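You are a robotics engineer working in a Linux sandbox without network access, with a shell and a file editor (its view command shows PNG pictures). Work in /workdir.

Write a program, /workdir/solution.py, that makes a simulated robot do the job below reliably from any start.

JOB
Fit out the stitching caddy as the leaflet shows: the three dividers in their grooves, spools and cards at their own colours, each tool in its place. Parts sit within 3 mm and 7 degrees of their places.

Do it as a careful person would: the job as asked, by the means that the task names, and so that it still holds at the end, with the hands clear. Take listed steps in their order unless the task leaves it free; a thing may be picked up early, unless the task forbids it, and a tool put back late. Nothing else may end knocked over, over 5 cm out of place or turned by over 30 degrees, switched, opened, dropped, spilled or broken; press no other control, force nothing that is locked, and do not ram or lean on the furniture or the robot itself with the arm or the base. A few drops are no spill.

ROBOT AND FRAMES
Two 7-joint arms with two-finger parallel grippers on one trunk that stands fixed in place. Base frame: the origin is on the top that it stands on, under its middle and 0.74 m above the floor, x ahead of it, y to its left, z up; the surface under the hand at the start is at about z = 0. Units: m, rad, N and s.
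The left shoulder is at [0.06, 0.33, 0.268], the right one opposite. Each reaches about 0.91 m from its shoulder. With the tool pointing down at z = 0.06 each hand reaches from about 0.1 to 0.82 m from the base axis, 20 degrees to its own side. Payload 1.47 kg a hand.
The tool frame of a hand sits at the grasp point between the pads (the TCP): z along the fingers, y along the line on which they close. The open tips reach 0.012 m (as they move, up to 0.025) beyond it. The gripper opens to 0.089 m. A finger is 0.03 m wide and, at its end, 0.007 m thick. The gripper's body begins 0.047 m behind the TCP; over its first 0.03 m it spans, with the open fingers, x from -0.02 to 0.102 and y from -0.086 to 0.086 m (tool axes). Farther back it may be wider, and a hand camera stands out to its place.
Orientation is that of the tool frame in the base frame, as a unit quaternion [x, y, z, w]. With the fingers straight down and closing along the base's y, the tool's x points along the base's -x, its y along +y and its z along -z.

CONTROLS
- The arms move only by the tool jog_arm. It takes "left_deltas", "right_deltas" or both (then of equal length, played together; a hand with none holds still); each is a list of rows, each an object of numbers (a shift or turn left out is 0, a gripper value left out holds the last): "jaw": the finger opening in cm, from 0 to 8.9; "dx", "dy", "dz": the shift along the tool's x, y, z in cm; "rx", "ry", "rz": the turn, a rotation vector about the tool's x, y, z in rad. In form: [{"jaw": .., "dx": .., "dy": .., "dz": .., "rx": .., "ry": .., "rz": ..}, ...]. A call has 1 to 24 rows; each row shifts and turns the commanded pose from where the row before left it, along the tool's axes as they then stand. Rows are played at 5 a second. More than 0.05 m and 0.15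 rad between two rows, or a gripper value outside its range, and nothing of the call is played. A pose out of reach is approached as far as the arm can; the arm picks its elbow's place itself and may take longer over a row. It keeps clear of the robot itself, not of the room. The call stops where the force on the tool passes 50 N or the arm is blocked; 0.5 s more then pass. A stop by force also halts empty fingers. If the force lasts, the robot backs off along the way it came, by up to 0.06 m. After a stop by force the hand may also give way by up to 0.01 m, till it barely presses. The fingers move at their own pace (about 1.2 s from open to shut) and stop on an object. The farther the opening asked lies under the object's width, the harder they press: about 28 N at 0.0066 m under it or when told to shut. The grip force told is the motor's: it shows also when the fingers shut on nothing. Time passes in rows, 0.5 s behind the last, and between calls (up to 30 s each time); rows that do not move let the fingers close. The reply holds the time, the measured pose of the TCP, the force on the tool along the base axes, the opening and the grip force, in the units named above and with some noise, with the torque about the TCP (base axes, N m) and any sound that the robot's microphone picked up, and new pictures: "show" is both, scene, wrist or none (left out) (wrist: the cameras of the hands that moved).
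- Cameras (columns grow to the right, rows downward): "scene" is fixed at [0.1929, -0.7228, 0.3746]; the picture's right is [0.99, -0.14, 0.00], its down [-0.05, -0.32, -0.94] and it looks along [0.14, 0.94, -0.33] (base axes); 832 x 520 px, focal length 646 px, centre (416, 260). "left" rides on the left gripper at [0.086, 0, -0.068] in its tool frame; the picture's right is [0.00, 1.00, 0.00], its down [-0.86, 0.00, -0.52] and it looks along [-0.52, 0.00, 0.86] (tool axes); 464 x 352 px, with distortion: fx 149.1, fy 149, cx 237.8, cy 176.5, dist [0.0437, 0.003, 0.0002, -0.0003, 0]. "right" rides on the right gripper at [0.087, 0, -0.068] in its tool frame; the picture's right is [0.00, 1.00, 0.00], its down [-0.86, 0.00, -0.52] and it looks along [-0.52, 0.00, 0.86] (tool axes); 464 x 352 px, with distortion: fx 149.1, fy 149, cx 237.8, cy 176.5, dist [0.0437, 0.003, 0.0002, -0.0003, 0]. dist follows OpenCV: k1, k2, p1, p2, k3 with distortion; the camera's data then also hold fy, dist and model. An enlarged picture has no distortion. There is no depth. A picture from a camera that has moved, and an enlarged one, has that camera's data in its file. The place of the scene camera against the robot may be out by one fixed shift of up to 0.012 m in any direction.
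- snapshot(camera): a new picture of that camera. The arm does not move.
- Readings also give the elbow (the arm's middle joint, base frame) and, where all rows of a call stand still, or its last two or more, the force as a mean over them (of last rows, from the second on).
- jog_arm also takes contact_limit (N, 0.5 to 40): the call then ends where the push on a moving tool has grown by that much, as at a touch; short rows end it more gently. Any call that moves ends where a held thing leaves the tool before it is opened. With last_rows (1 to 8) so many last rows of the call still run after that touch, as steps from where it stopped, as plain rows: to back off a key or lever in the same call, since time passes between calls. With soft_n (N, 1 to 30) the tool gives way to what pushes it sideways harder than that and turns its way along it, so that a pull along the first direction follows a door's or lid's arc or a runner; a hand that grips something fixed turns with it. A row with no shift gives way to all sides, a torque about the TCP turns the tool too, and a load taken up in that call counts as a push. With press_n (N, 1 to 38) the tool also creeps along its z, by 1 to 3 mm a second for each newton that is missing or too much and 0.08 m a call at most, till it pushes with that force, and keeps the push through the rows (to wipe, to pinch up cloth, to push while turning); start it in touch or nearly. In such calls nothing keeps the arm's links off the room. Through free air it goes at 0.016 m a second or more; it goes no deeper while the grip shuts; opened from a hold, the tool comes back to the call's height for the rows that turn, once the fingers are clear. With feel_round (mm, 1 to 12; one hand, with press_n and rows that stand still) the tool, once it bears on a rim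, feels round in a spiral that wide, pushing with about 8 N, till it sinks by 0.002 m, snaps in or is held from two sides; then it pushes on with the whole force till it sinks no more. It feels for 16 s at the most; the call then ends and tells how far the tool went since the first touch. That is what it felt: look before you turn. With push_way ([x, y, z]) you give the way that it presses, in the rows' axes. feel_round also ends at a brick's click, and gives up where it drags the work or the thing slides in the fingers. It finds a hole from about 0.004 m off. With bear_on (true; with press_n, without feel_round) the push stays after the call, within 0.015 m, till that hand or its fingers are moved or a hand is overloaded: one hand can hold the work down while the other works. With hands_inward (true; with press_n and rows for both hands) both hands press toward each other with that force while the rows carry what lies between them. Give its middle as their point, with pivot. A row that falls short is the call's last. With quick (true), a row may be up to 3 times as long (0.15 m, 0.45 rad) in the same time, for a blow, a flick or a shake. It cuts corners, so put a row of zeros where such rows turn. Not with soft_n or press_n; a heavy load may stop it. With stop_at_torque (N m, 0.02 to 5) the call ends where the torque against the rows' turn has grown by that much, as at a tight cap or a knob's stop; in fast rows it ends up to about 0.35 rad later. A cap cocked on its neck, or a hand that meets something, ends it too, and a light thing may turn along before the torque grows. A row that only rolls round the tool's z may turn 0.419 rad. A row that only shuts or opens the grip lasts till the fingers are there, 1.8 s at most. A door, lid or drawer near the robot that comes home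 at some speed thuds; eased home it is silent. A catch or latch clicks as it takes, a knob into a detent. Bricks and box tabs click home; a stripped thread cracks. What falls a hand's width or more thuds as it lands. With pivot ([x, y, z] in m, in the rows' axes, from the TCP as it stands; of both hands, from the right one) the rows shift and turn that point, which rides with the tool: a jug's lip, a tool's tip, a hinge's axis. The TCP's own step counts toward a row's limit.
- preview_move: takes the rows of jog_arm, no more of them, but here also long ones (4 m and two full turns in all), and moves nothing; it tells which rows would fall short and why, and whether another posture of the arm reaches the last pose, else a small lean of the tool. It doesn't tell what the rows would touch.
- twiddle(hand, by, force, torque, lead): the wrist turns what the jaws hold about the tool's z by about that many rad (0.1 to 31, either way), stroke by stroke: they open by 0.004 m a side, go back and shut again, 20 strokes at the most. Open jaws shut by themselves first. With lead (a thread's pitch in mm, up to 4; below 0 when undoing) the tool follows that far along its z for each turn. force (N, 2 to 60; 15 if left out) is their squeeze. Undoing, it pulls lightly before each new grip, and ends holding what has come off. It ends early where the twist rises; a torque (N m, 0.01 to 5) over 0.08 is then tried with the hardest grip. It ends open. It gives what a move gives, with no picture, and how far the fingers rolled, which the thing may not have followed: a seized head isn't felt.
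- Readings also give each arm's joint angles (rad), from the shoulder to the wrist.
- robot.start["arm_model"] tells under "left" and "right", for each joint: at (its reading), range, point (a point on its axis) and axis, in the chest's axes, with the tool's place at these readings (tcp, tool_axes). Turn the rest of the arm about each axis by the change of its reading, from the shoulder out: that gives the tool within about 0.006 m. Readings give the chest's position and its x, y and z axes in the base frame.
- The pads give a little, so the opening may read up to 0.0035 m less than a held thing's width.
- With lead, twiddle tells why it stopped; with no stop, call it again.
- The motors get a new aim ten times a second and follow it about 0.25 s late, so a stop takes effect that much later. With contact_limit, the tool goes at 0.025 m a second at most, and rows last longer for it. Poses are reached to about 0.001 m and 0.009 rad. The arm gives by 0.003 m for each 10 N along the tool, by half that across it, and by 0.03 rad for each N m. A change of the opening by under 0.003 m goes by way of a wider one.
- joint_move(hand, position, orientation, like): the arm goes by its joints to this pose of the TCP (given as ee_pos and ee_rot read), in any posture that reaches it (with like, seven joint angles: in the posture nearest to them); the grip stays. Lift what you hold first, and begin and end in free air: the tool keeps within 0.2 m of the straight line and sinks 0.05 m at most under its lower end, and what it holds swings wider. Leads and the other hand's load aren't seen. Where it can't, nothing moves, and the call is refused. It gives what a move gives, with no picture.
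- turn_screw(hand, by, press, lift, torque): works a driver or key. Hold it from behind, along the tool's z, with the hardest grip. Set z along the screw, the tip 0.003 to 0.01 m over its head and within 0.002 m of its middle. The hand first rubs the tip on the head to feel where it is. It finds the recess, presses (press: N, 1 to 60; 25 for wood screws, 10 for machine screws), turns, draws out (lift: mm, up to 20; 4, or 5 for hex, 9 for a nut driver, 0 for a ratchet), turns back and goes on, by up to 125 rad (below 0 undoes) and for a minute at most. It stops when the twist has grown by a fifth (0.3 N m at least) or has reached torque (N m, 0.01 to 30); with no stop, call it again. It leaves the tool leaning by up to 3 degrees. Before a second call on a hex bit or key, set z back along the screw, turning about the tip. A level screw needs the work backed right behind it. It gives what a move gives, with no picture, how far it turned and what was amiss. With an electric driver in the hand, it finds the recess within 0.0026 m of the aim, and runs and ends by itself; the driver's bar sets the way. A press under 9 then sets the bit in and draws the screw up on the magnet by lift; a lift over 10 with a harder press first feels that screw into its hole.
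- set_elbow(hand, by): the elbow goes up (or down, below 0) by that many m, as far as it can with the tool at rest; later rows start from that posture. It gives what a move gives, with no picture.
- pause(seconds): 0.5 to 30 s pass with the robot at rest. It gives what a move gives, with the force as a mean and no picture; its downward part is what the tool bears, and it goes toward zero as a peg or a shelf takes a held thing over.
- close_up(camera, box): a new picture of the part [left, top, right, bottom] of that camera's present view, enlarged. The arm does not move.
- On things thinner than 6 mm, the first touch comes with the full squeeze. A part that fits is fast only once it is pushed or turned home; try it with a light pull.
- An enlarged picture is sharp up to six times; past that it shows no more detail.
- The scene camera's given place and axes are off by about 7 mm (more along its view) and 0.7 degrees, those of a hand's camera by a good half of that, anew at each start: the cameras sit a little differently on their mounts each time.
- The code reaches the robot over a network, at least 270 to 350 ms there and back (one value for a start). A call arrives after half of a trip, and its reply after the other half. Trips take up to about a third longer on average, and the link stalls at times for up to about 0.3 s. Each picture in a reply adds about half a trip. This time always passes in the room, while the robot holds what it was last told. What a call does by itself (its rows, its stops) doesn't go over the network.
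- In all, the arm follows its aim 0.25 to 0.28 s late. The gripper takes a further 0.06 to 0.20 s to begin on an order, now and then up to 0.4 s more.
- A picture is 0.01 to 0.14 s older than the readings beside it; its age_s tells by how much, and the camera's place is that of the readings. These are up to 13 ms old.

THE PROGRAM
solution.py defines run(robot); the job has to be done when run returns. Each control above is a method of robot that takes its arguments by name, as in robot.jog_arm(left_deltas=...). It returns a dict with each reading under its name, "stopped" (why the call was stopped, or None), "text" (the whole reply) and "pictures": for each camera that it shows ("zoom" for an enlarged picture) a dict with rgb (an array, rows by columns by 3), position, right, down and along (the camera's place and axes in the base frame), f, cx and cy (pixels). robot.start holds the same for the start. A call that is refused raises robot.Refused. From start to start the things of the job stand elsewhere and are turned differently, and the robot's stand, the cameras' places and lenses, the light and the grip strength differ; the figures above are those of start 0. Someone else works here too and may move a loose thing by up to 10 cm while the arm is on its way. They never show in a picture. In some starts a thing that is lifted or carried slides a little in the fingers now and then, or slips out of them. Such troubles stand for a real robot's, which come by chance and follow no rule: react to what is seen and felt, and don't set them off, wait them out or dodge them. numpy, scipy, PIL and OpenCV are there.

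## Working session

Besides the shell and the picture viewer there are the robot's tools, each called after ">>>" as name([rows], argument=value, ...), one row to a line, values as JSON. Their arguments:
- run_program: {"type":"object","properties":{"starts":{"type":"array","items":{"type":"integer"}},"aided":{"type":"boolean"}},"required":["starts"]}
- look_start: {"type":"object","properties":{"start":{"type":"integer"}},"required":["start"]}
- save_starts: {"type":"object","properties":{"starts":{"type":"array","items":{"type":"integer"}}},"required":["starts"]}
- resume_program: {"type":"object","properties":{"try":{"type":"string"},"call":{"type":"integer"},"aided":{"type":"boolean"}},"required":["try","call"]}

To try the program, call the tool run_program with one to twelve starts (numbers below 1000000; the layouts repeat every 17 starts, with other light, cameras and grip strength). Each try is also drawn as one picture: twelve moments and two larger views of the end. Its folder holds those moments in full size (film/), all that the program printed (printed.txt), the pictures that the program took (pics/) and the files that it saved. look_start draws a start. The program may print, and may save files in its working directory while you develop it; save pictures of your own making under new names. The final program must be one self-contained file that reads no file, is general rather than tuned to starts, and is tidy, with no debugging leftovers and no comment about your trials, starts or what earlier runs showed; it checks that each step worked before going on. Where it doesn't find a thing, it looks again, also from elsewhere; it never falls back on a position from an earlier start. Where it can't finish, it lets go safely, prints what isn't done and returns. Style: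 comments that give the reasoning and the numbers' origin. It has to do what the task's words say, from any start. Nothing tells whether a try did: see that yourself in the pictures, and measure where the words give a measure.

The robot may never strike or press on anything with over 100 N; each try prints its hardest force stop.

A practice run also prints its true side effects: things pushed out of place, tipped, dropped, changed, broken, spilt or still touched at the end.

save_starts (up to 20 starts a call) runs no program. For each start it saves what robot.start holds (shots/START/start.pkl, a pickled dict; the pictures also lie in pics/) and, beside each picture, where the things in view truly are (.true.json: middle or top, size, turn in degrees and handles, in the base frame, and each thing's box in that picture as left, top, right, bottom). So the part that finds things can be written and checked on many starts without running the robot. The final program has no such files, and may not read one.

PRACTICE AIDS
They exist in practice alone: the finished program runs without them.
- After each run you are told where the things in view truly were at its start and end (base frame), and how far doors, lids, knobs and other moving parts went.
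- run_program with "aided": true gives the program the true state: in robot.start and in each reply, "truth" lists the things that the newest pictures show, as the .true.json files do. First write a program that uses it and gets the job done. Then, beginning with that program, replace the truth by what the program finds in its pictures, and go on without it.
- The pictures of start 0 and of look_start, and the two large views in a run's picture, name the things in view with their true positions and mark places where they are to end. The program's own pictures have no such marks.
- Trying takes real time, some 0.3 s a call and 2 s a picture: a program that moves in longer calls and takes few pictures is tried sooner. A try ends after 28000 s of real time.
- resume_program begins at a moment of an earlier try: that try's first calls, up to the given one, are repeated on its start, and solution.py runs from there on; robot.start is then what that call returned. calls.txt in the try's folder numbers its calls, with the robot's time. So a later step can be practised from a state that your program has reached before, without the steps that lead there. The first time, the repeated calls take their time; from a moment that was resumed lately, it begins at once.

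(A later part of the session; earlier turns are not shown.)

```bash
cd /workdir; sed -n 420,460p src/80_job.py; cat src/75_grips.py src/35_gripper.py src/60_hand.py
```

```text
        self.tried.add(part)
        for attempt in range(8):
            self.unrest = max(attempt - 2, 0) * 1.5
            try:
                self.advance(part)
            except Setback as setback:
                print(f"{part.name}: {setback}")
                self.regroup()
                if isinstance(setback, Impasse):
                    return
            if part.seated:
                return

    def run(self):
        """The handle divider locks the short ones and is in the way of the hands, so it goes in
        only when all else has been seen in its place."""
        self.scene.take_stock()
        *others, handle = self.scene.parts
        for _ in range(5):
            due = [part for part in others if not part.seated] or [handle] * (not handle.seated)
            if not due:
                return
            for part in due:
                self.fit_in(part)
            self.inspect()

    def finish(self):
        self.regroup()
        for hand in self.scene.hands.values():
            hand.park()
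        left = [part.name for part in self.scene.parts if not part.seated]
        print("not done: " + ", ".join(left) if left else "all parts are in their places")


def run(robot):
    job = Job(robot)
    try:
        job.run()
    except Setback as setback:
        print(setback)
    job.finish()


# ---------------------------------------------------------------------------
# Ways to hold a part.
# ---------------------------------------------------------------------------

BITE = 0.008          # the pads reach this far past the point at which they hold
JAW_TO_TAKE = 0.011   # opening beyond a part's width on the way in
JAW_TO_LEAVE = 0.007  # when letting go in the caddy, and to take a part where room is short

# tool: the tool's pose in the part's frame. The pads close on width, from width + gap.
Grip = collections.namedtuple("Grip", "tool width gap cost")


def grips_at(tool, width, bites, cost, tightest=False):
    """The grips with the fingertips this far past a point, with the usual opening and narrower ones."""
    gaps = [(JAW_TO_TAKE, 0), (JAW_TO_LEAVE, 1.5)] + [(0.003, 4)] * tightest
    return [Grip(backed(tool, tip_depth(width) - bite), width, gap, cost + 200 * (BITE - bite) + narrow)
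            for bite in bites for gap, narrow in gaps]


def top_grips(part):
    """The grips with which a part can be set into the caddy: from above, leaning a little if need be."""
    grips = []
    for lean, along in itertools.product((0, -0.3, 0.3, -0.55, 0.55), (0, -0.022, 0.022)):
        if along == 0 or part.shape.size > 0.1:
            # A leaning finger's corner would reach down to a card's floss.
            hold = part.hold + (0.015 * abs(math.sin(lean)) if part.period else 0)
            grips += grips_at(pointing_down((along, 0, hold), 0, lean), part.width, [BITE], 70 * abs(along))
    # A shallow grip is the last choice, for a part that stands next to something nearly as high.
    return grips + [grip._replace(tool=backed(grip.tool, 0.004), cost=grip.cost + 6) for grip in grips]


def side_grips(part, leans=np.arange(-12, 12) * math.pi / 12):
    """Grips round the waist of a turned part. A turn of the hand about the line of the pads then
    stands the part up. Where the hand comes aslant, only a corner of each pad need reach the
    waist, which keeps that corner off the table."""
    grips = []
    for lean in leans:
        bites = (BITE, 0.003, 0, -0.003, -0.006)[:3 + round(2 * abs(math.cos(lean)) - 0.4)]
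        grips += grips_at(pointing_down(part.shape.middle, 0, lean), part.width, bites, 0)
    return grips


def facing(point, lengthwise, lean):
    """A tool pose that comes at the face of a flat part, with its x along one of the edges."""
    return pose(point, np.stack([lengthwise, np.cross((0, 1, 0), lengthwise), (0, 1, 0)], 1) @ turn([0, lean, 0]))


def edge_grips(part):
    """Grips on two edges of a flat part that leave its top free: on a card's sides, or on the top
    and the foot of a divider near its end. The part is thin, so the bites are finely stepped."""
    half = part.shape.corners[:, 0].max()
    if part.reversible:
        width, lengthwise, points = 2 * half, UP, [(0, 0, z) for z in (0.023, 0.008)]
    else:
        width, lengthwise = 0.028, np.array([1, 0, 0])
        points = [(s * (half - inset), 0, 0.014) for s in SIDES for inset in (0.017, 0.03)]
    grips = []
    for point, way, lean in itertools.product(points, SIDES, (0, -0.3, 0.3)):
        bites = [0.004, 0.002, 0.0013, 0.0005] + [-0.002] * (lean != 0)
        grips += grips_at(facing(point, way * lengthwise, lean), width, bites, 3 * abs(lean))
    return grips


def holds_on(part):
    """Tool poses, with the widths there, at which the pads can close on a part: across each of its
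    axes, from all sides, and at each centimetre of it."""
    x, y, z = np.eye(3)
    if part.name == "handle divider":    # a finger fits through its hole, under the bar
        yield from ((facing((0, -0.003, 0.0685), s * x, lean), 0.0141) for s in SIDES for lean in (0, -0.4, 0.4))
    # On the edges of a flat part the hand may also lean sideways, away from a wall.
    edgeways = [unit(axis + lean * y) for axis in (x, z, -z) for lean in (0, -0.2, 0.2)]
    for across, angle in itertools.product([y, *(edgeways if part.period else (z, -z))], np.arange(16) * math.pi / 8):
        along = turn(across * angle) @ unit(np.cross(across, np.roll(across.round(), 1)))
        frame = pose(part.shape.middle, np.stack([np.cross(across, along), across, along], 1))
        points = carry(inverse(frame), part.shape.cloud)
        for offset in np.unique(np.round(points[:, 0] / 0.009)) * 0.009:
            inner, outer = (points[np.abs(points[:, 0] - offset) < half] for half in (0.011, 0.016))
            low, high = outer[:, 1].min(), outer[:, 1].max()
            # Both pads have to meet the widest place with more than their edge, and within their length.
            met = max(inner[np.abs(inner[:, 1] - side) < 0.3 * MM, 2].min(initial=1) for side in (low, high))
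            if met - outer[:, 2].min() < 0.025 and high - low < WIDE_OPEN - JAW_TO_TAKE:
                yield frame @ pose((offset, (low + high) / 2, met)), high - low


def makeshift_grips(part):
    """Any grip that will get a part out of a tight spot. Those of one hold come as a list, from roomy
    to barely enough."""
    for tool, width in holds_on(part):
        grips = grips_at(tool, width, (BITE, 0.0045, 0.003), 40 * math.dist(tool[:3, 3], part.shape.middle), True)
        gripper = gripper_shape(round((width + JAW_TO_TAKE) / MM))
        if gripper.distance(carry(inverse(grips[0].tool), part.shape.cloud)).min() > MM:
            yield grips


def fingers_behind(part, way):
    """Tool poses and openings that put one finger just behind a part, to push it this way. With the
    hand open, the other finger can stand beyond a wall."""
    frame = pose(part.middle * (1, 1, 0), np.stack([way, np.cross(UP, way), UP], 1))
    x, y, z = carry(inverse(frame), part.cloud).T
    for aside, quarter, (opening, finger) in itertools.product((0, -0.01, 0.01), range(4), ((0, 0), (0.06, -1), (0.06, 1))):
        tool = pointing_down((0, 0, tip_depth(opening)), quarter * math.pi / 2)
        band = np.abs(y - aside) < (0.016 if quarter % 2 else 0.008)
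        if band.any() and (quarter % 2 == 0 or finger * tool[0, 1] >= 0):
            rear = band & (x < x[band].min() + 0.003)
            for tip in np.median(z[rear]) - np.array([0.006, 0.003, 0.001]):
                # Across its width the finger reaches 15 mm; across its thickness 7 mm, and higher up 13.
                reach = np.where(z > tip + 0.01, 0.013, 0.007) if quarter % 2 else 0.015
                behind = (x - reach)[band & (z > tip - MM)].min() - 1.5 * MM
                centre = finger * tool[:3, 1] * (opening / 2 + 0.0035 * (quarter % 2 == 0))
                yield frame @ shifted(tool, np.array([behind, aside, tip]) - centre), opening


# ---------------------------------------------------------------------------
# The gripper, in mm along the tool's axes: the sizes that are given, and what
# each hand's camera shows of its own fingers and of the other hand.
# ---------------------------------------------------------------------------

WIDE_OPEN = 0.089
# Where a hand's camera is said to sit. The camera's place in a picture is steadier
# than the reading of the tool's pose, so the tool's pose is taken from it.
CAMERA_SEAT = pose((0.0865, 0, -0.068), np.array([[0, 1, 0], [-0.8556, 0, -0.5176], [-0.5176, 0, 0.8556]]).T)


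def tip_depth(opening):
    """How far the fingertips reach beyond the TCP: the fingers swing on 55 mm links."""
    return (math.sqrt(55 ** 2 - (opening / MM / 2 - 9) ** 2) - 29.9) * MM


@functools.cache
def gripper_shape(opening_mm, whole=True):
    """The whole hand, or only what its own camera sees of it."""
    shape = Shape()
    pad, tip = opening_mm / 2, tip_depth(opening_mm * MM) / MM
    for s in SIDES:
        shape.box((-15, 15), (s * pad, s * (pad + 7)), (tip - 40, tip), "black")
        shape.box((-9, 9), (s * (pad + 7), s * (pad + 13)), (tip - 40, tip - 11), "black", edges=False)
        link = [(pad + 2, tip - 38), (pad + 18, tip - 38), (55 + opening_mm * 0.42, -42), (pad * 0.5, -55)]
        shape.piece([(x, s * y, z) for x in (-13, 13) for y, z in link], "black")
    shape.box((-27, 27), (-55, 55), (-80, -47), "white", edges=False)
    if whole:
        shape.box((-58, 50), (-55, 55), (-260, -80), "white", edges=False)
        shape.box((27, 104), (-18, 18), (-110, -62), "black", edges=False)
    return shape


# ---------------------------------------------------------------------------
# An arm with its gripper and camera.
# ---------------------------------------------------------------------------

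class Setback(Exception):
    """A step did not come out as it should."""


class Impasse(Setback):
    """To try again at once would not help."""


DOWN = np.diag([1.0, -1.0, -1.0])


def pointing_down(position, heading, lean=0.0):
    """A tool pose. heading is the side that the camera is on; a lean above 0 raises the camera."""
    return pose(position, turn(UP * heading) @ DOWN @ turn([0, lean, 0]))


def heading_of(tool):
    return math.atan2(tool[1, 0] + tool[0, 1], tool[0, 0] - tool[1, 1])


def backed(tool, distance):
    return tool @ pose((0, 0, -distance))


def at_height(tool, height):
    return shifted(tool, UP * max(height - tool[2, 3], 0))


def between(a, b, share):
    return pose(a[:3, 3] + share * (b[:3, 3] - a[:3, 3]), a[:3, :3] @ turn(share * rotation_of(inverse(a) @ b)))


def in_steps(poses, step, turn_step):
    """The way through these poses in short steps, without the first pose."""
    steps = []
    for a, b in zip(poses, poses[1:]):
        count = math.ceil(max(*np.divide(gap(a, b), (step, turn_step)), 1e-3))
        steps += [between(a, b, (k + 1) / count) for k in range(count)]
    return steps


def gap(a, b):
    """The distance and the angle between two poses."""
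    return np.linalg.norm(a[:3, 3] - b[:3, 3]), np.linalg.norm(rotation_of(inverse(a) @ b))


class Hand:
    def __init__(self, robot, side):
        self.robot, self.side = robot, side
        self.sign = 1 if side == "left" else -1
        self.shoulder = np.array([0.06, 0.33 * self.sign])
        self.lens = robot.start["pictures"][side]
        self.camera = Body(where=np.eye(4))    # how the camera sits off its told place
        self.reading = robot.start
        self.trim = np.eye(4)                  # from the tool's reading to its pose by the camera's place
        self.aim = self.tool_reading           # the commanded pose, from which the next row counts
        self.arrived, self.parked = True, False
        self.part = self.grip = None           # what it holds, and by which grip
        self.in_hand = None                    # that part's pose in the tool frame

    # -- readings

    def read(self, name):
        return self.reading[f"{self.side}_{name}"]

    @property
    def tool_reading(self):
        return pose(self.read("ee_pos"), Rotation.from_quat(self.read("ee_rot")).as_matrix())

    @property
    def tool(self):
        return self.tool_reading @ self.trim

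    def note(self, reply, aim):
        """After a long move the arm may rest 5 mm off its commanded pose. After a stop, or where
        it fell short, the pose that it has reached is the commanded one."""
        self.reading, self.parked = reply, False
        slack = 0.002 if "out of reach" in reply["text"] else 0.007
        self.arrived = not reply["stopped"] and np.less(gap(aim, self.tool_reading), (slack, 0.04)).all()
        self.aim = aim if self.arrived else self.tool_reading
        if self.part:
            self.part.pose = self.tool @ self.in_hand
            if "left the tool" in (reply["stopped"] or "") or self.read("opening") < 0.4 * self.grip.width:
                self.part.lost, self.part = True, None
                raise Setback("it slipped out of the fingers")

    # -- ways

    def polar(self, tool):
        """Bearing and distance from the shoulder, and the heading against that bearing. The last
        wrist joint follows that heading and cannot pass half a turn."""
        offset = tool[:2, 3] - self.shoulder
        bearing = math.atan2(offset[1], offset[0])
        return np.array([bearing, np.linalg.norm(offset), wrap(heading_of(tool) - bearing)])

    def route(self, start, end):
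        """Poses from start to end round the shoulder, so that the arm need not fold or unwind."""
        a, b = self.polar(start), self.polar(end)
        unturned = [upright(0, 0, -heading_of(tool)) @ tool for tool in (start, end)]
        count = min(5, 1 + int(max(abs(b[0] - a[0]) / 0.35, abs(b[2] - a[2]) / 1.2)))
        poses = []
        for share in np.arange(1, count + 1) / count:
            bearing, distance, heading = a + share * (b - a)
            step = upright(0, 0, bearing + heading) @ between(*unturned, share)
            step[:2, 3] = self.shoulder + distance * np.array([math.cos(bearing), math.sin(bearing)])
            poses.append(step)
        return poses

    def strain(self, tool):
        """How awkward a tool pose is for this arm. The wrist, 0.25 m behind the TCP, can be
        from 0.2 m (the elbow fully folded) to 0.71 m from the shoulder's axis. Fingers, wrist
        and camera may be refused within 0.21 m of the other shoulder's axis."""
        _, distance, heading = self.polar(backed(tool, 0.25))
        outermost = carry(tool, [(0, 0, 0), (0, 0, -0.25), (0.1, 0, -0.08)])
        room = np.linalg.norm(outermost[:, :2] - self.shoulder * (1, -1), axis=1).min()
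        if not 0.205 < distance < 0.715 or abs(heading) > 2.8 or room < 0.15:
            return math.inf
        excess = np.maximum([(0.28 - distance) / 0.08, (distance - 0.55) / 0.12, (0.26 - room) / 0.05], 0)
        return excess @ excess + (heading / 2.4) ** 4

    def steps(self, poses, step, turn_step):
        """The way through these tool poses in short steps, as the readings will tell them."""
        return in_steps([self.aim] + [tool @ inverse(self.trim) for tool in poses], step, turn_step)

    def rows(self, steps, **extra):
        changes = [inverse(a) @ b for a, b in zip([self.aim] + steps, steps)]
        numbers = [map(float, [*(change[:3, 3] * 100), *rotation_of(change)]) for change in changes]
        return {f"{self.side}_deltas": [dict(zip(("dx", "dy", "dz", "rx", "ry", "rz"), row), **extra)
                                        for row in numbers]}

    def reaches(self, poses):
        try:
            reply = self.robot.preview_move(**self.rows(self.steps(poses, 2.0, 3.0)))
        except self.robot.Refused:
            return False
        return "fall short" not in reply["text"]

    # -- moves

    def jog(self, steps, **options):
        self.note(self.robot.jog_arm(**self.rows(steps), **options), steps[-1])
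        return self.arrived

    def move(self, *poses, touch=None, step=0.003):
        """Go through these poses; False if the arm did not get there. With touch (N), slowly and
        by feel. Two rows at rest end each call, so that the readings are those of a settled arm."""
        if touch:
            steps, options = self.steps(poses, step, 0.03), {"contact_limit": touch}
        else:
            steps, options = self.steps(poses, *((0.02, 0.09) if self.part else (0.04, 0.14))), {}
        return all(self.jog(call + call[-1:] * 2, **options) for call in batches(steps, 22))

    def press_through(self, poses, force):
        """Go through these poses while the tool creeps down with this force."""
        down = -self.tool[2, :3]
        self.jog([tool @ inverse(self.trim) for tool in poses], press_n=force, push_way=down.tolist())
        self.aim = self.tool_reading

    def swing(self, tool):
        """Go by the joints, high over the table, into the plain posture with the elbow up."""
        bearing, _, heading = self.polar(tool)
        target = tool @ inverse(self.trim)
        try:
            self.note(self.robot.joint_move(
                hand=self.side, position=target[:3, 3].tolist(),
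                orientation=Rotation.from_matrix(target[:3, :3]).as_quat().tolist(),
                like=[float(-self.sign * bearing), -0.3, 0.0, 2.2, 0.0, 1.1, float(self.sign * heading)]), target)
        except self.robot.Refused:
            return False
        return not self.reading["stopped"]

    def rise(self, height):
        for _ in range(2):    # the first move after a slip is stopped at once
            if self.tool[2, 3] < height - 0.004:
                self.move(at_height(self.tool, height))

    def station(self, bearing, distance, height):
        spot = self.shoulder + distance * np.array([math.cos(bearing), math.sin(bearing)])
        return pointing_down((*spot, height), bearing)

    def park(self):
        if not self.parked:
            self.rise(0.22)
            self.parked = self.swing(self.station(self.sign * 0.95, 0.33, 0.33))

    def set_jaw(self, opening):
        jaw = float(np.clip(opening, 0, WIDE_OPEN) * 100)
        self.note(self.robot.jog_arm(**self.rows([self.aim], jaw=jaw)), self.aim)

    def close_on(self, part, grip):
        """Take hold of a part that stands between the open fingers; False if it is not there."""
        self.set_jaw(grip.width - 0.012)    # so far under its width the fingers press with their full force
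        if not max(0.5 * grip.width, grip.width - 0.005) < self.read("opening") < grip.width + 0.002:
            self.set_jaw(grip.width + grip.gap)
            return False
        # The pads centre and square the part; along them it stays as it stood.
        offset = inverse(self.tool) @ part.pose @ grip.tool
        self.in_hand = nudge([offset[0, 3], 0, offset[2, 3], 0, rotation_of(offset)[1], 0]) @ inverse(grip.tool)
        self.part, self.grip = part, grip
        return True

    def release(self, gap):
        """The opening pads can fling a light part along, so at first they only just let go of it."""
        self.part = None
        self.set_jaw(self.grip.width + 0.001)
        self.set_jaw(self.grip.width + gap)

    # -- pictures

    def zoom(self, box):
        picture = self.robot.close_up(camera=self.side, box=[int(round(b)) for b in box])["pictures"]["zoom"]
        view = View(picture, self.camera)
        tool = view.told @ inverse(CAMERA_SEAT)
        view.fingers = Body(gripper_shape(round(self.read("opening") / MM), False), tool)
        self.trim = inverse(self.tool_reading) @ tool
        if self.part:
            self.part.pose = tool @ self.in_hand
        return view

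    def look(self, points):
        """An enlarged picture that takes in these points, as far as the camera sees them."""
        lens = self.lens
        size = np.array(lens["rgb"].shape[1::-1])
        local = carry(inverse(self.tool @ CAMERA_SEAT @ self.camera.pose), points)
        flat = local[:, :2] / np.maximum(local[:, 2:], 0.02)
        square = (flat ** 2).sum(1, keepdims=True)
        pixels = flat * (1 + lens["dist"][0] * square + lens["dist"][1] * square ** 2) * lens["f"]
        pixels = np.clip(pixels + (lens["cx"], lens["cy"]), 0, size)
        # Past six times an enlargement shows no more.
        half = size / 2 * np.clip((np.ptp(pixels, axis=0) / size).max(), 1 / 6, 0.8)
        middle = np.clip((pixels.min(0) + pixels.max(0)) / 2, half, size - half)
        return self.zoom([*(middle - half), *(middle + half)])

    def look_all_round(self):
        """Four pictures that cover the view down to the palm."""
        return [self.zoom([x, y, x + 200, y + 152]) for x in (38, 238) for y in (0, 140)]


def box_round(centre, half):
    return centre + np.array(list(itertools.product(SIDES, repeat=3))) * half
```

```bash
cd /workdir; cat src/70_scene.py
```

```text
# ---------------------------------------------------------------------------
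# What is where, and where there is room for a hand.
# ---------------------------------------------------------------------------

# Where the hands look down from, as (hand, x, y, heading): from the front first, and if
# something is still missing, from the other side and farther out.
SURVEYS = [
    [("right", 0.39, -0.25, 0), ("left", 0.39, 0.25, 0), ("left", 0.39, 0.5, 0), ("right", 0.39, 0.0, 0)],
    [("left", 0.3, 0.68, 2.6), ("right", 0.3, -0.1, 2.6), ("right", 0.3, -0.68, -2.6), ("left", 0.3, 0.1, -2.6)],
    [("left", 0.3, 0.62, 0.3), ("right", 0.3, 0.05, 0.6), ("right", 0.3, -0.5, -0.3), ("left", 0.3, 0.1, -0.6)],
]
SURVEY_HEIGHT = 0.31
FARTHEST_VIEW = 0.48  # the leaflets lean back from about this far ahead


class Scene:
    def __init__(self, robot):
        self.hands = {side: Hand(robot, side) for side in ("left", "right")}
        self.caddy = Thing("caddy", caddy_shape(), "purple", 2 * math.pi)
        self.divider_rack = Thing("divider rack", rack_shape(321, 68, 8.8, "birch"), "birch", math.pi)
        self.card_rack = Thing("card rack", rack_shape(124, 72, 10, "pine"), "pine", math.pi)
        # The post between the arms: its foot and bracket, and the pole above them.
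        self.post = Thing("post", Shape().box((-65, 58), (-46, 46), (0, 125), "black")
                          .box((-40, 0), (-20, 20), (125, 450), "black"), None, 0)
        self.post.pose, self.post.lost = np.eye(4), False
        self.parts = parts_in_order()
        self.free_air = np.zeros((100, 200, 30), bool)    # in cubes of 1 cm

    def known(self, *but):
        things = [self.caddy, self.divider_rack, self.card_rack, self.post, *self.parts]
        return [thing for thing in things if not thing.lost and thing not in but]

    def other(self, hand):
        return self.hands["right" if hand.side == "left" else "left"]

    def seat(self, part):
        return self.caddy.pose @ part.seat

    def update_seated(self):
        for part in self.parts:
            if part.seated:
                part.pose = self.seat(part)

    # -- going to look

    def get_ready(self, hand, towards):
        """Bring a hand over that side of the table, with the other one out of the way."""
        self.other(hand).park()
        hand.rise(0.2)
        if not hand.part:
            hand.swing(hand.station(np.clip(hand.polar(towards)[0], -1.3, 1.3), 0.36, 0.26))

    def circle(self, hand, centre):
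        """Take a hand to places round a point, from which its camera looks at it aslant."""
        self.get_ready(hand, pose(centre))
        bearing = hand.polar(pose(centre))[0]
        for side, height in ((-1.3, 0.18), (0, 0.2), (1.3, 0.18), (0.6, 0.28), (-0.6, 0.28)):
            tool = pointing_down((*centre[:2], height), bearing + side) @ pose((0.01, 0, 0))
            offset = tool[:2, 3] - hand.shoulder
            tool[:2, 3] = hand.shoulder + unit(offset) * np.clip(np.linalg.norm(offset), 0.23, 0.58)
            tool[0, 3] = min(tool[0, 3], FARTHEST_VIEW)
            way = hand.route(hand.tool, tool)
            if self.crowding(way, WIDE_OPEN, hand.part).max() < math.inf and hand.reaches(way) and hand.move(*way):
                yield

    def views_of(self, centre, half=None):
        """Pictures of a point from three sides: of a box of that half size, or of all in view."""
        hands = sorted(self.hands.values(), key=lambda hand: hand.polar(pose(centre))[1])
        views = []
        for hand in [hand for hand in hands if hand.part] or hands:
            for _ in itertools.islice(self.circle(hand, centre), 3):
                if not hand.part and hand.read("opening") < WIDE_OPEN - 0.003:
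                    hand.set_jaw(WIDE_OPEN)
                views += hand.look_all_round() if half is None else [hand.look(box_round(centre, half))]
            if len(views) > 1:
                break
        return views

    def survey(self, stations):
        views = []
        for hand in self.hands.values():
            hand.rise(0.25)
            if not hand.part:
                hand.set_jaw(WIDE_OPEN)
        for side, x, y, heading in stations:
            hand, tool = self.hands[side], pointing_down((x, y, SURVEY_HEIGHT), heading)
            if gap(self.other(hand).tool, tool)[0] < 0.3:
                self.other(hand).park()
            if hand.swing(tool):
                views += hand.look_all_round()
        return views

    # -- the first look

    def within_reach(self, spots):
        near_caddy = self.caddy.lost or np.linalg.norm(spots - self.caddy.pose[:2, 3], axis=1) < 0.55
        return (spots[:, 0] > -0.04) & (spots[:, 0] < 0.66) & near_caddy

    def locate(self, thing, views, least):
        """Find a thing that stands on the table. With less than this merit, its pose is only a hint."""
        poses, others = standing_poses(views, thing, self.within_reach), self.known(thing, self.post)
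        if found := max(likeliest(views, thing, poses, others, 4), key=merit_of, default=None):
            found = assess(views, thing, found.pose, doubts_of(thing, found.pose, 0.004), others, tries=4)
            thing.pose, thing.lost = found.pose, found.merit < least
        return not thing.lost

    def take_stock(self):
        """Find the caddy, set the cameras right on it, and find all else."""
        views = []
        for stations in SURVEYS:
            views += self.survey(stations)
            for hand in self.hands.values():
                hand.camera.table = table_tone([view for view in views if view.camera is hand.camera] or views)
            if self.locate(self.caddy, views, 0.06):
                break
        else:
            raise Impasse("the caddy is nowhere to be seen")
        for hand in sorted(self.hands.values(), key=lambda hand: hand.polar(self.caddy.pose)[1]):
            self.calibrate(hand, views)
        self.locate(self.card_rack, views, 0.3)
        if self.locate(self.divider_rack, views, 0.3):
            self.locate_dividers(views)
        for part in self.parts:
            if part.key != "oak":
                self.locate(part, views, 0.12)
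            part.home = part.pose
        self.map_free_air(views)

    def locate_dividers(self, views):
        """Oak on birch shows no colour difference to speak of, so the dividers are looked for in
        the rack's slots: two short ones along one side, the long one along the other."""
        rack = self.divider_rack
        dividers = [part for part in self.parts if part.key == "oak"]
        views = [view for view in views if view.project(rack.cloud)[1].any()]
        trials = []
        for way_round in (0, math.pi):
            for part, slot in zip(dividers, ((-0.083, -0.023), (0.083, -0.023), (0, 0.023))):
                part.pose = rack.pose @ upright(0, 0, way_round) @ upright(*slot)
            share = fit(views, dividers, {part: doubts_of(part, part.pose, MM) for part in dividers}, (1.5, 1), [rack])
            trials.append((share, [part.pose for part in dividers]))
        for part, where in zip(dividers, max(trials, key=lambda trial: trial[0])[1]):
            part.pose, part.lost = where, False

    def calibrate(self, hand, survey):
        """Find how a camera sits on its mount: the caddy has to stand in one and the same place
        from whichever side the hand looks at it."""
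        caddy = self.caddy
        views, seen = [], []
        for _ in self.circle(hand, caddy.middle):
            view = hand.look(carry(caddy.pose, caddy.shape.corners))
            trial = Body(caddy.shape, caddy.pose)
            if lock_on([view], trial, (0.007, 0.007, 0.007, 0.012, 0.012, 0.03), tries=12) > 0.72:
                views.append(view)
                seen.append(inverse(view.pose) @ trial.pose)
            if len(views) == 3:
                break

        def misfit(x):
            corners = carry(caddy.pose @ upright(*x[6:]), caddy.shape.corners[:8])
            gaps = [carry(view.told @ nudge(x[:6]) @ where, caddy.shape.corners[:8]) - corners
                    for view, where in zip(views, seen)]
            return np.concatenate([np.ravel(gaps), 0.03 * x])

        x = least_squares(misfit, np.zeros(9)).x
        hand.camera.pose, caddy.pose = nudge(x[:6]), caddy.pose @ upright(*x[6:])
        # Views from one spot cannot tell a turn of the camera from one of the caddy; the survey's can.
        views += [view for view in survey if view.camera is hand.camera and view.project(caddy.middle)[1]]
        doubts = {caddy: doubts_of(caddy, caddy.pose, 0.003), hand.camera: [0.005] * 3 + [0.01] * 3}
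        return fit(views, [caddy], doubts, (3, 2, 1.5, 1, 1, 0.7))

    # -- seeing things in their places

    def see_caddy(self, views, doubt):
        """Fit the caddy to these pictures; False if it is not there."""
        caddy, before = self.caddy, self.caddy.pose
        caddy.lost = lock_on(views, caddy, doubts_of(caddy, before, doubt), self.known(caddy)) < 0.55
        if caddy.lost:
            caddy.pose = before
        self.update_seated()
        return not caddy.lost

    def views_of_caddy(self):
        return self.views_of(self.caddy.middle, np.ptp(self.caddy.cloud, axis=0) / 2 + 0.01)

    def in_place(self, part):
        """The job allows 3 mm and 7 degrees. A card that leans by more than 3 degrees sinks on
        till it lies against its slot, at just over 7."""
        seat = self.seat(part)
        angle = min(gap(seat, part.pose @ spin)[1] if part.period else tilt_of(part.pose @ spin) for spin in part.alike)
        return (math.dist(part.middle, carry(seat, part.shape.middle)) < 0.003
                and math.degrees(angle) < (4 if part.period else 7))

    def in_holder(self, part, views, where):
        """What these pictures make of the guess that a part stands in a slot or on a peg at this pose.
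        A card may lean to either side of its slot."""
        leans = (0, -0.11, 0.11) if part.period and part.reversible else (0,)
        return max((assess(views, part, where @ nudge([0, 0, 0, lean, 0, 0]), part.snug, self.known(part), tries=3)
                    for lean in leans), key=share_of)

    def sits(self, part, views):
        """Whether these pictures show a part in its place."""
        found = self.in_holder(part, views, self.seat(part))
        part.pose = found.pose
        part.seated = found.share > 0.62 and self.in_place(part)
        part.lost = not part.seated
        return part.seated

    # -- looking for what has fallen or was moved

    def find_caddy(self):
        """Look closely where the caddy stood, and then wherever a survey shows it."""
        surveys = iter(SURVEYS)
        while not self.see_caddy(self.views_of_caddy(), 0.008):
            if not any(self.locate(self.caddy, self.survey(stations), 0.04) for stations in surveys):
                raise Impasse("the caddy is nowhere to be seen")
            self.update_seated()

    def find_again(self, part):
        """Look round where a part was last seen, then into the caddy, and then all over the table."""
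        centres = [thing.middle for thing in (part, self.caddy) if thing.pose is not None]
        looks = itertools.chain(map(self.views_of, centres), map(self.survey, SURVEYS))
        if not any(self.pin_down(part, views) for views in looks):
            raise Impasse("it is nowhere to be seen")

    def findings(self, part, views, allowed):
        """Where these pictures may show a part, the likeliest first."""
        if not views:
            return []
        others = self.known(part, self.post)
        for view in views:
            view.expect(others)
        poses = np.vstack([fallen_poses(views, part, allowed, Relief(others)), standing_poses(views, part, allowed)])
        found = likeliest(views, part, poses, others, 6)
        # It may have dropped into its place, or back into the slot that it came from.
        # Against a holder of its own colour, only its edges show.
        for where in (self.seat(part), part.home):
            if where is not None and allowed(where[None, :2, 3])[0]:
                merit, share, where = self.in_holder(part, views, where)
                found.append(Finding(max(merit, 0.35 * (share - 0.5)), share, where))
        return sorted(found, key=merit_of, reverse=True)

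    def pin_down(self, part, views):
        """Go to the likeliest spots in these pictures, till a close look shows the part."""
        reach, tried = part.shape.size / 2 + 0.015, []
        for rough in self.findings(part, views, self.within_reach):
            centre = carry(rough.pose, part.shape.middle)
            if rough.merit > 0.03 and len(tried) < 3 and all(math.dist(centre, spot) > 0.03 for spot in tried):
                tried.append(centre)
                close = self.views_of(centre, (reach, reach, 0.02))
                for found in self.findings(part, close, lambda spots: np.linalg.norm(spots - centre[:2], axis=1) < reach):
                    if found.merit > 0.06 and found.share + found.merit > 0.75:
                        part.pose, part.lost = found.pose, False
                        return True
        return False

    # -- room

    AIR_CORNER = np.array([-0.2, -1.0, 0.002])

    def map_free_air(self, views):
        """Air is free where some sight runs on through it to the bare table or to a known thing."""
        points = self.AIR_CORNER + np.moveaxis(np.indices(self.free_air.shape), 0, -1) * 0.01
        for view in views:
            mask = (view.likeness("table") > 0.35).astype(np.uint8)
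            for thing in self.known(self.post):
                pixels = view.project(carry(thing.pose, thing.shape.corners))[0]
                cv2.fillConvexPoly(mask, cv2.convexHull(pixels.round().astype(np.int32)), 1)
            mask = cv2.morphologyEx(mask, cv2.MORPH_CLOSE, np.ones((7, 7), np.uint8)) * view.depth > 0
            pixels, inside = view.project(points)
            self.free_air[inside] |= mask[tuple(pixels[inside].astype(int).T[::-1])]

    def unseen(self, points):
        """Which points were not seen to be in free air: the leaflets and the things of other jobs
        may be there."""
        cubes = np.clip(np.round((points - self.AIR_CORNER) / 0.01), 0, np.subtract(self.free_air.shape, 1))
        return ~self.free_air[tuple(np.moveaxis(cubes.astype(int), -1, 0))]

    def crowding(self, tools, opening, part):
        """For each tool pose at a part: 0 with room to spare, more where it is tight, and
        infinity where the hand would touch something else."""
        gripper = gripper_shape(round(opening / MM))
        cloud = np.vstack([thing.cloud for thing in self.known(part)]).T.astype(np.float32, order="C")
        low, high = gripper.corners.min(0)[:, None] - 0.008, gripper.corners.max(0)[:, None] + 0.008
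        costs = []
        for tool in tools:
            room = 0.0
            if carry(tool, gripper.corners)[:, 2].min() > MM:
                into = inverse(tool).astype(np.float32)
                points = into[:3, :3] @ cloud + into[:3, 3:]
                room = float(gripper.distance(points[:, ((points > low) & (points < high)).all(0)].T).min(initial=1))
            costs.append(4 * max(1 - room / 0.008, 0) ** 2 if room > MM else math.inf)
        probes = gripper.corners[gripper.corners[:, 2] > -0.12]
        return costs + 0.25 * self.unseen(np.array([carry(tool, probes) for tool in tools])).sum(1)

    def slides(self, part):
        """The straight ways along which a part can slide into more room, as (gain, shift). The gain
        is in the mean distance from the part to what stands higher than its underside."""
        others, points = self.known(part), part.cloud[::len(part.cloud) // 150]
        relief, cloud = Relief(others), np.vstack([thing.cloud for thing in others])
        walls = cKDTree(cloud[cloud[:, 2] > points[:, 2].min() + 0.004, :2])
        longest = part.pose[:3, 0 if part.shape.size > 0.1 else 2]
        result = []
        for yaw, eighth in itertools.product((math.atan2(longest[1], longest[0]), yaw_of(self.caddy.pose)), range(8)):
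            shifts = np.outer(np.arange(0, 0.2, 0.004), upright(0, 0, yaw + eighth * math.pi / 4)[:3, 0])
            swept = points + shifts[:, None]
            # What it touches at the start does not count against it.
            caught = ((relief.at(relief.index(swept)) > swept[..., 2] + 0.003) | self.unseen(swept * (1, 1, 0))).sum(1)
            free = np.logical_and.accumulate(caught <= caught[0] + 4)
            room = np.minimum(walls.query(swept[free][..., :2])[0], 0.025).mean(1)
            best = (room - 0.01 * np.linalg.norm(shifts[free], axis=1)).argmax()
            result.append((room[best] - room[0], shifts[best]))
        return [slide for slide in result if slide[0] > 0.2 * MM]

    def free_places(self, part, attitude, away):
        """Poses for a part over the bare table, tipped as in that pose, at a few roomy spots that both
        hands reach and that are at least so far away. They lie 5 mm high: it does no harm if a
        leaning finger lands a little before the part."""
        origin = [*carry(attitude, part.shape.middle)[:2], carry(attitude, part.shape.corners)[:, 2].min() - 0.005]
        centred = shifted(attitude, np.negative(origin))
        grid = np.array([(x, self.caddy.pose[1, 3] + y, 0.002)
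                         for x in np.arange(0.05, 0.6, 0.01) for y in np.arange(-0.5, 0.5, 0.01)])
        taken = cKDTree(np.vstack([grid[self.unseen(grid)]] + [thing.cloud for thing in self.known(part)])[:, :2])
        room = taken.query(grid[:, :2])[0]
        awkward = sum(np.minimum(np.abs(np.linalg.norm(grid[:, :2] - hand.shoulder, axis=1) - 0.45) / 0.25, 1) ** 2
                      for hand in self.hands.values())
        merit = np.minimum(room, 0.08) / 0.02 - awkward
        merit[np.linalg.norm(grid - part.middle, axis=1) < away] = -np.inf
        places = []
        for _ in range(5):
            spot = grid[merit.argmax()]
            merit[np.linalg.norm(grid - spot, axis=1) < 0.08] = -np.inf
            for yaw in np.arange(12) * math.pi / 6:
                where = upright(*spot[:2], yaw) @ centred
                if taken.query(carry(where, part.shape.cloud[::8])[:, :2])[0].min() > 0.015:
                    places.append(where)
        return places
```

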